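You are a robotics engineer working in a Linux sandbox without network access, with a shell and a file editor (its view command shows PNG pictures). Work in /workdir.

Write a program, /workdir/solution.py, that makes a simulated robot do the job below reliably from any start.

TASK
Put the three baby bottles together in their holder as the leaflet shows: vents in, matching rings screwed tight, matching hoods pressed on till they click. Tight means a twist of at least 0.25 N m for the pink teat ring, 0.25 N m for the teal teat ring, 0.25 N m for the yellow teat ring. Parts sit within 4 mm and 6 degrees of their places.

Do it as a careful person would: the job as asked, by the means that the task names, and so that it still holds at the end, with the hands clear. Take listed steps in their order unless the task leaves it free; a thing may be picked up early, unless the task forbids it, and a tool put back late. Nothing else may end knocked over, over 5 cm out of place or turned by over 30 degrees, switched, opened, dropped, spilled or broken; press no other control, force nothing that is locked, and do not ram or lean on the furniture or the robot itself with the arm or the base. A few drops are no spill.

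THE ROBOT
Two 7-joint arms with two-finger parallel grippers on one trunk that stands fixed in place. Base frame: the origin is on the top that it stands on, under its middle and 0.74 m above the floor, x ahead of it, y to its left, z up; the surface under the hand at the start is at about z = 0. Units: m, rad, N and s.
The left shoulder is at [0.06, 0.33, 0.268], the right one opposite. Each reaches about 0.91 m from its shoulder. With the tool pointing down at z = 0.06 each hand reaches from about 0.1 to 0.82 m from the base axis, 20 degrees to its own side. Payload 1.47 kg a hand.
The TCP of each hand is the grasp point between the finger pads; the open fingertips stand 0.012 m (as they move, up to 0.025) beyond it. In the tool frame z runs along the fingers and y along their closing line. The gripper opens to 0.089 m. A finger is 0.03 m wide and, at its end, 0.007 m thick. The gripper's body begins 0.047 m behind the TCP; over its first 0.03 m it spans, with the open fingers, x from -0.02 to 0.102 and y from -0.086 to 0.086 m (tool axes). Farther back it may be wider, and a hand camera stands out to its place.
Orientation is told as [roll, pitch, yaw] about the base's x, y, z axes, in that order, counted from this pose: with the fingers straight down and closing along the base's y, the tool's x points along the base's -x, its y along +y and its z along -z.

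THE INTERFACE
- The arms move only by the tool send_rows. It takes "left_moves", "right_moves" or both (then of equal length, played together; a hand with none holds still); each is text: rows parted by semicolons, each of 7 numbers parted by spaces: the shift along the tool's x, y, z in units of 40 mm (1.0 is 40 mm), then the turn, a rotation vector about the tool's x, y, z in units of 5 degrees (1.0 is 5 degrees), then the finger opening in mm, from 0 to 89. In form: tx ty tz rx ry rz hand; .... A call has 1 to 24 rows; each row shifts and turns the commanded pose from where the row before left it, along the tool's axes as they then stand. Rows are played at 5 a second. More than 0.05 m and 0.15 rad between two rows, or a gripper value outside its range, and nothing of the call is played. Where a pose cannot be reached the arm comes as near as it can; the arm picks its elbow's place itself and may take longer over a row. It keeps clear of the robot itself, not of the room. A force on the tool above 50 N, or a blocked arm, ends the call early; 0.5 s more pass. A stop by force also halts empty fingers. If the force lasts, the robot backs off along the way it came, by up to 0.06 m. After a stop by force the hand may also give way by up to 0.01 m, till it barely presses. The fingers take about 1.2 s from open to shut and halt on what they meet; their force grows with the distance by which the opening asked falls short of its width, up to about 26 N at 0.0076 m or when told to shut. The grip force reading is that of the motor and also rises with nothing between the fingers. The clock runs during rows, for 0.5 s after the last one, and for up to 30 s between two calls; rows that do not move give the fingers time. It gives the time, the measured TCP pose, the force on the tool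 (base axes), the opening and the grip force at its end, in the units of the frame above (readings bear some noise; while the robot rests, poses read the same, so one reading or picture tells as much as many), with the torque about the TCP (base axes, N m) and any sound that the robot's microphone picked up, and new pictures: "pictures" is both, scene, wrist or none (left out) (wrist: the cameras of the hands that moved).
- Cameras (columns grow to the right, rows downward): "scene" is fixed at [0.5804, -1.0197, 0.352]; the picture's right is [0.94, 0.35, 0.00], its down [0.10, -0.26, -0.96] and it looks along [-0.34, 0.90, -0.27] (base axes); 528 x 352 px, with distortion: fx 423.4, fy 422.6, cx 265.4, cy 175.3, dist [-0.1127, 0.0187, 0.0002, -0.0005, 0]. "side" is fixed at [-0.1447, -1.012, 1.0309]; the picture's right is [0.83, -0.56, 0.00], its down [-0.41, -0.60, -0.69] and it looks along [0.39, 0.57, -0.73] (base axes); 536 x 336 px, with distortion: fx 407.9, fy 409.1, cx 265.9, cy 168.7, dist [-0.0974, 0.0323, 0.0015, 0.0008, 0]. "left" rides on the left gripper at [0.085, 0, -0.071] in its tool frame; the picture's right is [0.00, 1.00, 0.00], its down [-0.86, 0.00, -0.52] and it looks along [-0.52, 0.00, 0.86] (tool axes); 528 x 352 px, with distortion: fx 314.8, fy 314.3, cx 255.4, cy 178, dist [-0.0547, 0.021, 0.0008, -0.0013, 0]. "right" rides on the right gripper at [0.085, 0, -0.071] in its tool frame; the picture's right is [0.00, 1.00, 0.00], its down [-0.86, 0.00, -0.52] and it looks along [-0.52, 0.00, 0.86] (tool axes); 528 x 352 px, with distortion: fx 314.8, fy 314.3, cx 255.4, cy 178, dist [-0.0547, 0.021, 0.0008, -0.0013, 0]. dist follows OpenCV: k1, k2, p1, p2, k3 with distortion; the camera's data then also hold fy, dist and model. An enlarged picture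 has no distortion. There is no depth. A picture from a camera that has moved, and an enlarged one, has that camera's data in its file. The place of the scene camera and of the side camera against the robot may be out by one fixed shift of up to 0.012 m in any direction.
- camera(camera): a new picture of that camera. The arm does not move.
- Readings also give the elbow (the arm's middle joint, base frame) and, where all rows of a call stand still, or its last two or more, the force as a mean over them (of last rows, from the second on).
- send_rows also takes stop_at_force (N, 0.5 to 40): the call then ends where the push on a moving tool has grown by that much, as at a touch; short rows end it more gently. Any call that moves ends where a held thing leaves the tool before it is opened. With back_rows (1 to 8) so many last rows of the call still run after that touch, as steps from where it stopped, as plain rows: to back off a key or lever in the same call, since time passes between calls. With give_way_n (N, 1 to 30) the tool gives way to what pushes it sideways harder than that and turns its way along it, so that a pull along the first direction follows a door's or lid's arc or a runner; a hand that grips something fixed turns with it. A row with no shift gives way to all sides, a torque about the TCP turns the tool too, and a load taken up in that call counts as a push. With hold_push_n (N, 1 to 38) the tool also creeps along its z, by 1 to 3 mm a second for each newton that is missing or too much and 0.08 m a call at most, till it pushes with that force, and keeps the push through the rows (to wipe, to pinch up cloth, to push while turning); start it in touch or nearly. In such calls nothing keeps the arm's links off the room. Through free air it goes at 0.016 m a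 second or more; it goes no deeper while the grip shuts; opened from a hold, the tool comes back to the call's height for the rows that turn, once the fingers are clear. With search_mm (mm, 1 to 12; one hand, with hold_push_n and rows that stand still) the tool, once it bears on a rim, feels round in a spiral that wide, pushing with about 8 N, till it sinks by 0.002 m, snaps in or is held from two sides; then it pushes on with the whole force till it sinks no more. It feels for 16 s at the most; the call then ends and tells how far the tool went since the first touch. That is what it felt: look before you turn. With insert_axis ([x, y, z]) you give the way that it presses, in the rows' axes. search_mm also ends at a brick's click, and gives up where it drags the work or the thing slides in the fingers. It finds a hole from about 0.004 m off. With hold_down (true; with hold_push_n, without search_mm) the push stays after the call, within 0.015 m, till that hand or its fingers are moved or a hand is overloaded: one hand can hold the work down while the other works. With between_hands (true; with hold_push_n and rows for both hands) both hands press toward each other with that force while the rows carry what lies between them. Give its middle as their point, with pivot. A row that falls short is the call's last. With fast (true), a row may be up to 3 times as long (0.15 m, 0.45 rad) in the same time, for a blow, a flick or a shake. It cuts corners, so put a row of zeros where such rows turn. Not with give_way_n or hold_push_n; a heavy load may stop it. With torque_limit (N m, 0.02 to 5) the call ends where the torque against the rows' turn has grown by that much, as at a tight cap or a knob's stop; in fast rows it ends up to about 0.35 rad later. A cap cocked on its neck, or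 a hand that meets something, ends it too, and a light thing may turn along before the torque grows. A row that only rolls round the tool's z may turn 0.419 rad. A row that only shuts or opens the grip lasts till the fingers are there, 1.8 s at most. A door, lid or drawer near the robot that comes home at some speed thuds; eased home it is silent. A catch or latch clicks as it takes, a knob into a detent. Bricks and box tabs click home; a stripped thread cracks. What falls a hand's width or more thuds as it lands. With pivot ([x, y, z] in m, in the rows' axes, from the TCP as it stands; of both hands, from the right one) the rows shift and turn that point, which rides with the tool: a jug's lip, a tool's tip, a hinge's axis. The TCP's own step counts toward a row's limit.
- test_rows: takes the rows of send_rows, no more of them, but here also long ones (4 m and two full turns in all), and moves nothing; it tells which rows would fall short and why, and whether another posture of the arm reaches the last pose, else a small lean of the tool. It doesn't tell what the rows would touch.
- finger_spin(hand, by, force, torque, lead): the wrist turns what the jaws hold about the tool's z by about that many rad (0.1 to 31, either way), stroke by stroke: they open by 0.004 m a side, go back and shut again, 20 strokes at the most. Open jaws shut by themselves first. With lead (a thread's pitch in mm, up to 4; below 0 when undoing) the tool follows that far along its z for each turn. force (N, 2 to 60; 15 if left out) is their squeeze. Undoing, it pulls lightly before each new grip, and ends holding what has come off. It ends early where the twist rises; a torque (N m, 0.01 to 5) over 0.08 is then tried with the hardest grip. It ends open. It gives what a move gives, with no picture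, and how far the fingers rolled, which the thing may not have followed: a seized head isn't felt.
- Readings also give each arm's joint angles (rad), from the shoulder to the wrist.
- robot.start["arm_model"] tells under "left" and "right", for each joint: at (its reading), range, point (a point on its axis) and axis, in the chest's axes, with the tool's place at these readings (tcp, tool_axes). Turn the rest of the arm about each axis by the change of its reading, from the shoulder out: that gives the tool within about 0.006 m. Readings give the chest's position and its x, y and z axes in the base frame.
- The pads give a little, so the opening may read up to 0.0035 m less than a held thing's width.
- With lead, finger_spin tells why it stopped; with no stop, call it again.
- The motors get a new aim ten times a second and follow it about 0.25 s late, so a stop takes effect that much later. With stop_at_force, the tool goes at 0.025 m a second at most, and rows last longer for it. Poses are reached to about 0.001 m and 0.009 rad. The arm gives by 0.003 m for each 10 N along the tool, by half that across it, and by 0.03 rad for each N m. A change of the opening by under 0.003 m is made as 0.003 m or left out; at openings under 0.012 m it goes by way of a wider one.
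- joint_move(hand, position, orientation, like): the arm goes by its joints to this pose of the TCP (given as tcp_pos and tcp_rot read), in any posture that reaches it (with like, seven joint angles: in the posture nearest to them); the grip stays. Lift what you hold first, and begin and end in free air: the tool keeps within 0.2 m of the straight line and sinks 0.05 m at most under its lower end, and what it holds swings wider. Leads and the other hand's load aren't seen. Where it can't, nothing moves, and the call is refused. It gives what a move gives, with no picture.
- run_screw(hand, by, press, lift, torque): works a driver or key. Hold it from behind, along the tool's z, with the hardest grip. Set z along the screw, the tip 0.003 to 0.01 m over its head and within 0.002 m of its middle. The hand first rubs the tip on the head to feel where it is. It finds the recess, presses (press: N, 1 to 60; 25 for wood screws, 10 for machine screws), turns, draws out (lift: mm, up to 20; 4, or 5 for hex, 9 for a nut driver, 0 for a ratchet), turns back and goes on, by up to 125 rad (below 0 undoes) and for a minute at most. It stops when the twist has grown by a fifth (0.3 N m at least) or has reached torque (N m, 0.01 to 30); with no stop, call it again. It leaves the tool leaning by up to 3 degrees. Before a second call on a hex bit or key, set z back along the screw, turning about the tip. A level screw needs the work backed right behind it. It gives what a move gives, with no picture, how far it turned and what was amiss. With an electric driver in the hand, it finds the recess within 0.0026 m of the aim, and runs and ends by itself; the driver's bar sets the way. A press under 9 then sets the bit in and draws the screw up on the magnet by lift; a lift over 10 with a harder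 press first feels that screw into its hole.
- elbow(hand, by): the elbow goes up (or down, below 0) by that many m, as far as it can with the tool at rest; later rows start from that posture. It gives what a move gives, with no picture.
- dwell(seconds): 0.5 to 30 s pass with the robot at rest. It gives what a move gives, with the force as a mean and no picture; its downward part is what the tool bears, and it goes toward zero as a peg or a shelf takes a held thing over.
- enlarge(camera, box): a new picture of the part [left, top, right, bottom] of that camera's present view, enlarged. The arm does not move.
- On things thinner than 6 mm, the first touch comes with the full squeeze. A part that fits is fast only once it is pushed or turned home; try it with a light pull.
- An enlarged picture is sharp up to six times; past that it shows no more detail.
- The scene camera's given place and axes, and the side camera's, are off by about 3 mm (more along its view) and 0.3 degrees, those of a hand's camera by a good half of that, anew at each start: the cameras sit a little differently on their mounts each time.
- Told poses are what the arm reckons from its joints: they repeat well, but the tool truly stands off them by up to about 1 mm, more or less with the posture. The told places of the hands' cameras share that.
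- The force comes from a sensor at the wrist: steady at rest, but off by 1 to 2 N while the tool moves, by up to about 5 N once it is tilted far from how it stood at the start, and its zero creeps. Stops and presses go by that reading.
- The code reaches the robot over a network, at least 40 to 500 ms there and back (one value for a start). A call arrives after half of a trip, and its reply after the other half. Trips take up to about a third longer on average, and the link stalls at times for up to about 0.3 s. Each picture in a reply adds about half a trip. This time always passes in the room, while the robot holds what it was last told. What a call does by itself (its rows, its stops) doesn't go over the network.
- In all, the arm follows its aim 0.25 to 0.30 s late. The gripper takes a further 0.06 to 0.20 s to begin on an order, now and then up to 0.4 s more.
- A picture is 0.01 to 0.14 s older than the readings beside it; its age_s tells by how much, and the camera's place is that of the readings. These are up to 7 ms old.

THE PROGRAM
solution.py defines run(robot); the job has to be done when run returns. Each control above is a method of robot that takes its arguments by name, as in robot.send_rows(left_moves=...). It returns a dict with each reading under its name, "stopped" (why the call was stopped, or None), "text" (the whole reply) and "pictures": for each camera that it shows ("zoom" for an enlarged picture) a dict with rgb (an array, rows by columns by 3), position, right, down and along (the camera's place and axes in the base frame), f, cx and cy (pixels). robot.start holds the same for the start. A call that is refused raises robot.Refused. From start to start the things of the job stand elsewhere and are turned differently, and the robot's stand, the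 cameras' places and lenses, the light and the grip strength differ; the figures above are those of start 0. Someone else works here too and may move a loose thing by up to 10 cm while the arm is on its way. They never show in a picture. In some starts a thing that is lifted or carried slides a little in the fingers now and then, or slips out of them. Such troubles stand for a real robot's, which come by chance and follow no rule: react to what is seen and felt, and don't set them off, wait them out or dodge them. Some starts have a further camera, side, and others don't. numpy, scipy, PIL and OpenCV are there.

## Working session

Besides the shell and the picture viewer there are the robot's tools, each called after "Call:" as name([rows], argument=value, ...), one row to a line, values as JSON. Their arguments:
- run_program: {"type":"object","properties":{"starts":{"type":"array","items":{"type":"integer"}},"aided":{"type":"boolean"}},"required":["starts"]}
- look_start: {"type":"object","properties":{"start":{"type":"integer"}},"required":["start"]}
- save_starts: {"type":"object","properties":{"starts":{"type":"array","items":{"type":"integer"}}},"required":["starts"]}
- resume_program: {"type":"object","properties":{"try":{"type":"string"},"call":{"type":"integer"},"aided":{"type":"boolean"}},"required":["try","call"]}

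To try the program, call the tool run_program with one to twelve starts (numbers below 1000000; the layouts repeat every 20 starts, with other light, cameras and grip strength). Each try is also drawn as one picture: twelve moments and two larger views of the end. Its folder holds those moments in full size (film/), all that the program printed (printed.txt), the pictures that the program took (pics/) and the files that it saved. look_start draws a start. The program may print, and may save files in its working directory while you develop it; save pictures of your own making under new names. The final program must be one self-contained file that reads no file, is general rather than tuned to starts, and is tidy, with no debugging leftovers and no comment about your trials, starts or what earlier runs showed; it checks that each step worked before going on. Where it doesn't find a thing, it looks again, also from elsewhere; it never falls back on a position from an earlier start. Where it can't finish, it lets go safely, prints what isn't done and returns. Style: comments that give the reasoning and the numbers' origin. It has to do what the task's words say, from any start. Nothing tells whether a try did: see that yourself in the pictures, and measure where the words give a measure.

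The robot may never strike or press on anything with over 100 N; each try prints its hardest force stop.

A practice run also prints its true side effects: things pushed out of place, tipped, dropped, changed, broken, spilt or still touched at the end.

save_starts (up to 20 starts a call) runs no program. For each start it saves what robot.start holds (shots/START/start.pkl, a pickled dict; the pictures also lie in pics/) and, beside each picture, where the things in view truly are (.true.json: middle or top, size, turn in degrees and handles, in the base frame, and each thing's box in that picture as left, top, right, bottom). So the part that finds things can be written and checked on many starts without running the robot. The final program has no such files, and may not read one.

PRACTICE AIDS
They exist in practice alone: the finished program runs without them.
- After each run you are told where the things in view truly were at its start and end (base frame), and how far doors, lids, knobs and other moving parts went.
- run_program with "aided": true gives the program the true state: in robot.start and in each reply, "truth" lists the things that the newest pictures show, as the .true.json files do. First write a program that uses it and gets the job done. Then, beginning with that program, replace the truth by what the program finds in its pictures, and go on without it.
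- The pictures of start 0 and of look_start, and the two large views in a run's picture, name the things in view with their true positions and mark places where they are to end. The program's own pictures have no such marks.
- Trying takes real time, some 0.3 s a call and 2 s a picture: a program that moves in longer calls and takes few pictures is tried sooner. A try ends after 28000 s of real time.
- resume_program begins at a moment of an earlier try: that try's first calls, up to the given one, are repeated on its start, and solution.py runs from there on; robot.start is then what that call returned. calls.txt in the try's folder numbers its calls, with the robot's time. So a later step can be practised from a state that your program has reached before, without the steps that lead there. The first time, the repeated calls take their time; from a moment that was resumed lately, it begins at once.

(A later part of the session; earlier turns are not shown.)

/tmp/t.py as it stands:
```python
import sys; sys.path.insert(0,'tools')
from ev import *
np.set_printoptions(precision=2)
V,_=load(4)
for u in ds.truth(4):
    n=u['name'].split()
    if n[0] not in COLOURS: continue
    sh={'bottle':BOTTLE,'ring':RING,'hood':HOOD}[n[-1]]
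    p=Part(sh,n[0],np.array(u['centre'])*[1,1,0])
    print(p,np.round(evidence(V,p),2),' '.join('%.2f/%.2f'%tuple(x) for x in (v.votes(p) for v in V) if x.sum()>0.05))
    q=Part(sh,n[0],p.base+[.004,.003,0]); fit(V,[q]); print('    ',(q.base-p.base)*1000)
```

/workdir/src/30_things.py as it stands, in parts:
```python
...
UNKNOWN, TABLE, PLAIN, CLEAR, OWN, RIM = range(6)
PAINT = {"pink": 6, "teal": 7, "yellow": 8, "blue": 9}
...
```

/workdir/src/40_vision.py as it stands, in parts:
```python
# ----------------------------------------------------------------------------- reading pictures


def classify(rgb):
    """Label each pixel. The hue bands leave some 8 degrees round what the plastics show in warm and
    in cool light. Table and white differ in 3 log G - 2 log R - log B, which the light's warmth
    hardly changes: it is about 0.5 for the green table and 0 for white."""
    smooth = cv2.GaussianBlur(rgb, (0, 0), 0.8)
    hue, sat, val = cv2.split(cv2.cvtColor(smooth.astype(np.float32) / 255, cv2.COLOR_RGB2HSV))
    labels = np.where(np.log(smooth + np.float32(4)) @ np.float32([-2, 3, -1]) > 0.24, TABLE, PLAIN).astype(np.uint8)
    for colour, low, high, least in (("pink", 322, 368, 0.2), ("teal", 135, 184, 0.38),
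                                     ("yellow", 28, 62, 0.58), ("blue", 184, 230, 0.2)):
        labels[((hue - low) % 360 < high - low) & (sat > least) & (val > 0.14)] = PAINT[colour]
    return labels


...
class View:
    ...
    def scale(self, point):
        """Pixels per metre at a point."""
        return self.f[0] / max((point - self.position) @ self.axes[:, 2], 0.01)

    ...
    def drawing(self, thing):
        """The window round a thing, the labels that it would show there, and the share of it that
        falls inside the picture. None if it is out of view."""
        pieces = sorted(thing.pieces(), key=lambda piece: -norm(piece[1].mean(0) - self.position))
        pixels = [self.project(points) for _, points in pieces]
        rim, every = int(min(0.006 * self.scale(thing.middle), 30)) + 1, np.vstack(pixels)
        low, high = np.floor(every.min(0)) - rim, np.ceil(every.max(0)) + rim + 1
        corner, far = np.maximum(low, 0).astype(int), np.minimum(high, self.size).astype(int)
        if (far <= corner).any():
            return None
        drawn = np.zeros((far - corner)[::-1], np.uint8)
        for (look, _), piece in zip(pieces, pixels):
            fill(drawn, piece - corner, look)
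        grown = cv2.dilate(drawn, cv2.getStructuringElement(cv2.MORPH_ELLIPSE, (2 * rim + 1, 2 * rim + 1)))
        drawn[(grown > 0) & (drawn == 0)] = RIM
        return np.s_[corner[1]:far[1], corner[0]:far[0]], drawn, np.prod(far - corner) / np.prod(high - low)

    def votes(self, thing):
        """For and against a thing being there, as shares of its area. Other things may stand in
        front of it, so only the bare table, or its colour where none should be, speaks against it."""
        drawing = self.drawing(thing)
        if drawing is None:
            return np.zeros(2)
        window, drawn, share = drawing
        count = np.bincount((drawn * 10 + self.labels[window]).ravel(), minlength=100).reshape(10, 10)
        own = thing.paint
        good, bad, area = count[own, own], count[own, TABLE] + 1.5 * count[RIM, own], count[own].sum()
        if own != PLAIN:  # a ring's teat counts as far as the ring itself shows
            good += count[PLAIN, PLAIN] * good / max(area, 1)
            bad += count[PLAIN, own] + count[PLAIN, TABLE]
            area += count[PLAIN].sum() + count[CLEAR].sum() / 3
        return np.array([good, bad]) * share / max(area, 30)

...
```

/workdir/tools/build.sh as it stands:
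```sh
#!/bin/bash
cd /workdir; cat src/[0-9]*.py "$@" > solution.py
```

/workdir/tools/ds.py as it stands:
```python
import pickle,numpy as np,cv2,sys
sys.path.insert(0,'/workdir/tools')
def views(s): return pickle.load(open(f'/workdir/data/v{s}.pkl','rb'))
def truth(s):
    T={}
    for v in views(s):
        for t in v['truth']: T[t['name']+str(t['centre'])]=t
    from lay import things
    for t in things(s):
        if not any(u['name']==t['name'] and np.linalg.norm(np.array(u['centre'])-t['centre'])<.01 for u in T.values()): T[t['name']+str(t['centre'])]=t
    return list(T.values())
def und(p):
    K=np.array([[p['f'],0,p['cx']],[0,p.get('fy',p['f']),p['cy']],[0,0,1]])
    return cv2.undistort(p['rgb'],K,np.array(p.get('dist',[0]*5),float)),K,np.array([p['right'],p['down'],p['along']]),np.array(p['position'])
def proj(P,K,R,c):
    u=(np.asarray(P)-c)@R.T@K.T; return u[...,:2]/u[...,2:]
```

```bash
cd /workdir && python3 - <<'E'
s=open('src/40_vision.py').read()
old=s[s.index("        count = np.bincount((drawn * 10"):s.index("        return np.array([good, bad]) * share")]
new='''        # Colours bleed by two pixels, so nothing that near a border counts against it.
        inner = cv2.morphologyEx(drawn, cv2.MORPH_GRADIENT, DISC) == 0
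        pairs, own = drawn * 10 + self.labels[window], thing.paint
        count, clash = (np.bincount(p.ravel(), minlength=100).reshape(10, 10) for p in (pairs, pairs[inner]))
        good, bad, area = count[own, own], clash[own, TABLE] + 2 * clash[RIM, own], count[own].sum()
        if own != PLAIN:  # a ring's teat counts as far as the ring itself shows
            good += count[PLAIN, PLAIN] * good / max(area, 1)
            bad += clash[PLAIN, own] + clash[PLAIN, TABLE] + clash[own, PLAIN] / 4
            area += count[PLAIN].sum() + count[CLEAR].sum() / 6
'''
s=s.replace(old,new)
s=s.replace("int(min(0.006 * self.scale(thing.middle), 30)) + 1","int(min(0.006 * self.scale(thing.middle), 20)) + 5")
s=s.replace("def classify(rgb):","DISC = cv2.getStructuringElement(cv2.MORPH_ELLIPSE, (5, 5))\n\n\ndef classify(rgb):").replace("pictures\n\n\nDISC","pictures\n\nDISC")
old=s[s.index("    for colour, low, high, least in"):s.index("    return labels")]
new='''    # The table's deep shadows come near yellow in warm light, so yellow has to be brighter.
    for colour, low, high, pale, dark in (("pink", 322, 368, 0.2, 0.14), ("teal", 135, 184, 0.38, 0.12),
                                          ("yellow", 28, 62, 0.58, 0.27), ("blue", 184, 230, 0.2, 0.14)):
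        labels[((hue - low) % 360 < high - low) & (sat > pale) & (val > dark)] = PAINT[colour]
'''
s=s.replace(old,new)
open('src/40_vision.py','w').write(s)
E
tools/build.sh; python3 /tmp/t.py | grep -v '^  '; python3 tools/ev.py 0 4 12
```

```text
pink bottle [2.9  0.97] 0.74/0.00 0.25/0.00 0.57/0.01 0.51/0.01 0.73/0.00 0.12/0.01
teal bottle [3.24 0.85] 0.43/0.07 0.51/0.12 0.52/0.04 0.49/0.00 0.64/0.00 0.46/0.00 0.47/0.03
yellow bottle [3.04 0.88] 0.29/0.00 0.74/0.00 0.64/0.11 0.10/0.03 0.05/0.03 0.31/0.02 0.67/0.00 0.44/0.00
pink teat ring [2.29 0.95] 0.58/0.02 0.67/0.01 0.54/0.00 0.55/0.03
pink hood [4.27 0.97] 0.87/0.01 0.89/0.01 0.84/0.01 0.89/0.01 0.84/0.03
teal teat ring [2.77 0.93] 0.77/0.01 0.66/0.03 0.65/0.04 0.12/0.00 0.67/0.00
teal hood [5.11 0.95] 0.92/0.01 0.94/0.02 0.90/0.02 0.91/0.01 0.85/0.05 0.72/0.03
yellow teat ring [1.84 0.8 ] 0.52/0.15 0.63/0.02 0.80/0.01 0.10/0.04
yellow hood [5.16 0.87] 0.97/0.05 0.96/0.08 0.96/0.02 0.83/0.10 0.90/0.06 0.48/0.05 0.44/0.03
 0 l [-7.  -0.3 -0.2] 0.46 0.2 h [ 0.9 -0.4  0.2] 0.86 0.42 s [ 0.9  0.2 -0.8] 0.77 0.39 ? n 12 min 1.46 0.78 rms 4.0>4.6 max 15.7 t 1 3 1
     yellow hood [-0.5  0.5 -0.5] 97.0 0 [2.63, 0.81]
     pink hood [ -2.4   3.1 -15.2] 98.0 0 [2.13, 0.86]
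 4 l [-1.3  0.3 -0.9] 0.4 0.17 h [0.6 0.  1. ] 0.57 0.44 s [-0.3  0.3 -0.1] 0.79 0.05 ? n 12 min 1.34 0.73 rms 2.2>1.2 max 2.2 t 1 4 1
12 l [-1.3  0.3  0.7] 0.31 0.19 h [ 1.1 -1.5  0.7] 0.57 0.24 s [ 0.3 -0.8 -0.1] 0.69 0.03 pty n 12 min 1.32 0.65 rms 3.6>2.2 max 5.7 t 1 5 1
     pink teat ring [ 5.4  1.7 -0.8] 0.0 0 [1.32, 0.96]
mean [0.35, 0.06, -0.97] sd [1.26, 0.88, 2.82]
```

```bash
cd /workdir && ls && wc -l src/*.py tools/*.py && cat src/10_geometry.py src/20_arms.py
```

```text
data
out
pics
runs
shots
solution.py
src
start0
tools
   67 src/10_geometry.py
  162 src/20_arms.py
  185 src/30_things.py
  340 src/40_vision.py
  269 src/50_motion.py
   43 tools/base0.py
    9 tools/cat.py
   16 tools/ds.py
   50 tools/ev.py
   12 tools/fake.py
   61 tools/kin0.py
   35 tools/lay.py
   11 tools/mont.py
   31 tools/ovl_arm.py
   11 tools/summ.py
   10 tools/x_dbg.py
   48 tools/x_hold.py
   24 tools/x_hood.py
    1 tools/x_model0.py
   34 tools/x_probe.py
   25 tools/x_survey.py
   17 tools/x_tight.py
 1461 total
import itertools

import numpy as np
import cv2
from scipy.spatial.transform import Rotation

# ----------------------------------------------------------------------------- geometry

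UP = np.array([0.0, 0.0, 1.0])
TOOL_DOWN = np.diag([-1.0, 1.0, -1.0])  # the tool's axes at roll = pitch = yaw = 0
HANDS = ("left", "right")


def other(hand):
    return "right" if hand == "left" else "left"


def norm(v):
    return np.linalg.norm(v, axis=-1)


def unit(v):
    v = np.asarray(v, float)
    return v / np.maximum(norm(v), 1e-12)[..., None]


def turn(vector):
    """Rotation matrix of a rotation vector."""
    return Rotation.from_rotvec(vector).as_matrix()


def turn_between(Ra, Rb):
    """Rotation vector, in Ra's own axes, that takes Ra to Rb."""
    return Rotation.from_matrix(np.swapaxes(Ra, -1, -2) @ Rb).as_rotvec()


def heading(angle):
    """Level unit vector."""
    angle = np.asarray(angle, float)
    return np.stack([np.cos(angle), np.sin(angle), np.zeros_like(angle)], -1)


def angle_between(a, b):
    return np.arccos(np.clip(np.sum(unit(a) * unit(b), -1), -1, 1))


def wrap(angle):
    return (angle + np.pi) % (2 * np.pi) - np.pi


def frame_about(axis):
    """Axes whose z is the given one and whose y is level."""
    z = unit(axis)
    y = np.cross(UP, z)
    y = unit(y) if norm(y) > 1e-6 else np.array([0.0, 1.0, 0.0])
    return np.column_stack([np.cross(y, z), y, z])


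def axes_from_xz(x, z):
    return np.stack([x, np.cross(z, x), z], -1)


def box_distance(points, centre, axes, half):
    d = np.abs((points - centre) @ axes) - half
    return norm(np.maximum(d, 0)) + np.minimum(d.max(-1), 0)


# ----------------------------------------------------------------------------- the robot's body

# The right arm as spheres (link, x, y, z, radius), from its foot and with all joints at zero,
# laid over pictures of it. The left arm is its mirror image.
ARM_SPHERES = np.array([
    (0, 0, 0, -0.022, 0.068), (0, 0, 0, 0.04, 0.054), (0, 0, 0, 0.08, 0.054), (0, 0, 0, 0.12, 0.054),
    (0, 0, 0, 0.16, 0.054), (0, -0.085, 0, 0.035, 0.035),
    (1, 0, 0, 0.21, 0.054), (1, 0, 0, 0.268, 0.056), (1, 0, 0.035, 0.268, 0.056),
    (2, 0, 0.085, 0.268, 0.055), (2, 0, 0.085, 0.32, 0.05), (2, 0, 0.075, 0.37, 0.052),
    (2, 0, 0.03, 0.385, 0.054), (2, 0, 0, 0.40, 0.056), (2, 0, 0, 0.455, 0.052),
    (3, 0.015, 0, 0.51, 0.054), (3, 0.0525, 0, 0.561, 0.054), (3, 0.0525, -0.03, 0.561, 0.052),
    (4, 0.0525, -0.085, 0.561, 0.048), (4, 0.02, -0.075, 0.60, 0.046), (4, -0.02, -0.035, 0.63, 0.05),
    (4, -0.025, 0, 0.675, 0.047), (4, -0.025, 0, 0.725, 0.044),
    (5, -0.025, 0, 0.775, 0.043), (5, -0.025, -0.035, 0.815, 0.042), (5, -0.025, -0.06, 0.86, 0.038),
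    (5, -0.025, -0.058, 0.9035, 0.043),
    (6, -0.025, 0, 0.9035, 0.045), (6, -0.06, 0, 0.9035, 0.043), (6, -0.101, 0, 0.905, 0.047),
    (6, -0.101, 0, 0.945, 0.043), (7, -0.101, 0, 0.985, 0.044)])

CAMERA_AT = np.array([0.085, 0.0, -0.071])  # the hand camera in the tool frame, as specified
CAMERA_AXES = np.column_stack([(0, 1, 0), unit((-0.86, 0, -0.52)), unit((-0.52, 0, 0.86))])
FULLY_OPEN = 0.089


def finger_reach(opening):
    """How far the fingertips stand beyond the TCP. They swing on 55 mm links, which gives the
    specified 12 mm when open and 25 mm at the most."""
    return np.sqrt(0.055 ** 2 - (opening / 2 - 0.009) ** 2) - 0.030


def hand_spheres(opening):
    """The gripper as spheres (x, y, z, radius) in the tool frame, and which of them are the pads."""
    tip, pad = finger_reach(opening), opening / 2
    # The knuckle's corner lies 50 mm from its hinge, 0.45 rad outside the link to the finger.
    link = np.arctan2(pad - 0.009, tip + 0.030) + 0.45
    hinge, boss = np.array([0.035, -0.091]), np.array([pad + 0.026, tip - 0.061])
    corner = hinge + 0.050 * np.array([np.sin(link), np.cos(link)])
    pads, rest = [], []
    for side in (-1, 1):
        for x in (-0.0122, -0.004, 0.004, 0.0122):
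            pads.append((x, side * (pad + 0.0035), tip - 0.0035, 0.004))
        for back in (0.011, 0.02, 0.029, 0.037):
            pads += [(x, side * (pad + 0.006), tip - back, 0.006) for x in (-0.0105, 0, 0.0105)]
        for x in (-0.008, 0.008):
            rest += [(x, side * (pad + 0.011), tip - 0.046, 0.009), (x, side * boss[0], boss[1], 0.009),
                     (x, side * (pad / 2 + 0.0155), tip / 2 - 0.061, 0.008)]
        for y, z in (corner, (corner + boss) / 2, (corner + hinge) / 2):
            rest.append((0, side * y, z, 0.009))
    rest += [(x, y, -0.060, 0.015) for x in (-0.012, 0.012) for y in (-0.037, -0.013, 0.013, 0.037)]
    rest += [(0, y, -0.085, 0.031) for y in (-0.024, 0, 0.024)]
    rest += [(0, y, -0.118, 0.037) for y in (-0.02, 0.02)] + [(0, 0, -0.150, 0.044)]
    rest += [(-0.043, 0, z, 0.021) for z in (-0.099, -0.119)]  # the box on the gripper's back
    rest += [(0.092, 0, -0.083, 0.021), (0.072, 0, -0.103, 0.010), (0.058, 0, -0.116, 0.010),
             (0.044, 0, -0.128, 0.010)]  # the camera and its bracket
    return np.array(pads + rest), np.arange(len(pads) + len(rest)) < len(pads)


class Arm:
    """Kinematics of one arm, for many postures at once."""

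    def __init__(self, model, chest):
        self.limits = np.array(model["range"], float)
        self._set_joints(np.array(model["point"]) + chest, unit(model["axis"]))
        self.tcp = np.array(model["tcp"]) + chest
        self.tool = Rotation.from_matrix(np.array(model["tool_axes"]).T).as_matrix()
        # The model is given at the start's posture: carry it back to all joints at zero.
        self.tcp, self.tool, points, axes = (a[0] for a in self._chain(-np.array([model["at"]])))
        self._set_joints(points, axes)
        self.foot = self.points[0] * [1, 1, 0]
        self.side = np.sign(self.foot[1])  # +1 for the left arm
        self.link = ARM_SPHERES[:, 0].astype(int)
        self.centres = self.foot + ARM_SPHERES[:, 1:4] * [1, -self.side, 1]
        self.radii = ARM_SPHERES[:, 4]

    def _set_joints(self, points, axes):
        self.points, self.axes = points, axes
        self.cross = np.array([np.cross(np.eye(3), a) for a in axes])

    def _links(self, q):
        """Each link's turn and shift from the zero posture."""
        R, t = [np.tile(np.eye(3), (len(q), 1, 1))], [np.zeros((len(q), 3))]
        sin, cos = np.sin(q)[..., None, None], np.cos(q)[..., None, None]
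        for j, K in enumerate(self.cross):
            joint = R[j] @ self.points[j] + t[j]
            R.append(R[j] @ (np.eye(3) + sin[:, j] * K + (1 - cos[:, j]) * (K @ K)))
            t.append(joint - R[-1] @ self.points[j])
        return np.stack(R, 1), np.stack(t, 1)

    def _chain(self, q):
        R, t = self._links(q)
        points = np.einsum("njab,jb->nja", R[:, :7], self.points) + t[:, :7]
        axes = np.einsum("njab,jb->nja", R[:, :7], self.axes)
        return R[:, 7] @ self.tcp + t[:, 7], R[:, 7] @ self.tool, points, axes

    def pose(self, q):
        p, R = self._chain(np.atleast_2d(q))[:2]
        return (p, R) if np.ndim(q) == 2 else (p[0], R[0])

    def spheres(self, q, on_tool):
        """Centres of the arm's spheres, then of those that ride on the tool, and all radii."""
        R, t = self._links(np.atleast_2d(q))
        arm = np.einsum("nsab,sb->nsa", R[:, self.link], self.centres) + t[:, self.link]
        at_zero = self.tcp + on_tool[:, :3] @ self.tool.T
        hand = at_zero @ np.swapaxes(R[:, 7], 1, 2) + t[:, 7, None]
        return np.concatenate([arm, hand], 1), np.concatenate([self.radii, on_tool[:, 3]])

    def follow(self, p, R, q, steps=6, swivel=1.0):
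        """Least joint motion from postures q to poses (p, R), which is how the arm follows rows.
        A small swivel keeps joint 3, and with it the elbow's lean. Also tells which got there."""
        q, weight = np.array(q, float), np.array([1, 1, swivel, 1, 1, 1, 1.0])
        for step in range(steps + 1):
            at, axes_now, points, axes = self._chain(q)
            miss = Rotation.from_matrix(R @ np.swapaxes(axes_now, 1, 2)).as_rotvec()
            miss = np.hstack([p - at, 0.3 * miss])  # 0.3 m makes turns comparable to shifts
            if step == steps or norm(miss).max() < 2e-5:
                return q, norm(miss) < 5e-4
            J = np.concatenate([np.cross(axes, at[:, None] - points), 0.3 * axes], 2) * weight[:, None]
            gain = np.linalg.solve(np.swapaxes(J, 1, 2) @ J + 2e-5 * np.eye(6), miss[..., None])
            dq = (J @ gain)[..., 0] * weight
            q += dq * np.minimum(1, 0.5 / np.maximum(np.abs(dq).max(1), 1e-9))[:, None]

    def solve(self, p, R, swivels=(0.0,), flips=(1,)):
        """Elbow-up postures for the poses (p, R): (postures, index of each one's pose)."""
        index = np.tile(np.arange(len(p)), len(swivels) * len(flips))
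        swivel = np.repeat(swivels, len(p) * len(flips))
        flip = np.tile(np.repeat(flips, len(p)), len(swivels))
        p, R = p[index], R[index]
        # First guess: a two-link arm reaches the wrist, and the wrist turns as a ball joint.
        upper, fore = self.points[3] - self.points[1], self.points[5] - self.points[3]
        a, b, lean_a, lean_b = norm(upper), norm(fore), np.arctan2(*upper[::2]), np.arctan2(*fore[::2])
        offset = self.tool.T @ (self.points[5] - self.tcp)
        sense = self.axes[0, 2]
        q = np.zeros((len(p), 7))
        q[:, 2] = swivel
        beside = np.zeros((len(p), 3))
        for _ in range(3):
            wrist = p + R[:, :, 2] * offset[2] + beside - self.points[1]
            far = np.clip(norm(wrist), abs(a - b) + 0.02, a + b - 0.002)
            q[:, 1] = (np.arctan2(norm(wrist[:, :2]), wrist[:, 2]) - lean_a
                       - np.arccos((a * a + far * far - b * b) / (2 * a * far)))
            q[:, 3] = np.pi - np.arccos((a * a + b * b - far * far) / (2 * a * b)) + lean_a - lean_b
            q[:, 0], q[:, 4:] = 0, 0
            reached = self._chain(q)[2][:, 5] - self.points[1]
            q[:, 0] = sense * (np.arctan2(wrist[:, 1], wrist[:, 0]) - np.arctan2(reached[:, 1], reached[:, 0]))
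            M = np.swapaxes(self._links(q)[0][:, 4], 1, 2) @ R @ self.tool.T
            q[:, 4] = sense * np.arctan2(flip * M[:, 1, 2], flip * M[:, 0, 2])
            q[:, 5] = flip * np.arccos(np.clip(M[:, 2, 2], -1, 1))
            q[:, 6] = sense * np.arctan2(flip * M[:, 2, 1], -flip * M[:, 2, 0])
            points = self._chain(q)[2]
            beside = points[:, 5] - points[:, 6]
            beside -= R[:, :, 2] * np.sum(beside * R[:, :, 2], 1)[:, None]
        q, good = self.follow(p, R, q, steps=14, swivel=0.2)
        q[:, ::2] = wrap(q[:, ::2])
        good &= self.room(q) > 0
        return q[good], index[good]

    def room(self, q):
        """How far the joints stay from their limits, less a reserve: at a limit the arm would
        swing its elbow instead. The reserve is largest for the rolling joints, which drift most."""
        reserve = np.array([0.15, 0.12, 0.15, 0.05, 0.2, 0.12, 0.25])
        return (np.minimum(q - self.limits[:, 0], self.limits[:, 1] - q) - reserve).min(-1)
```

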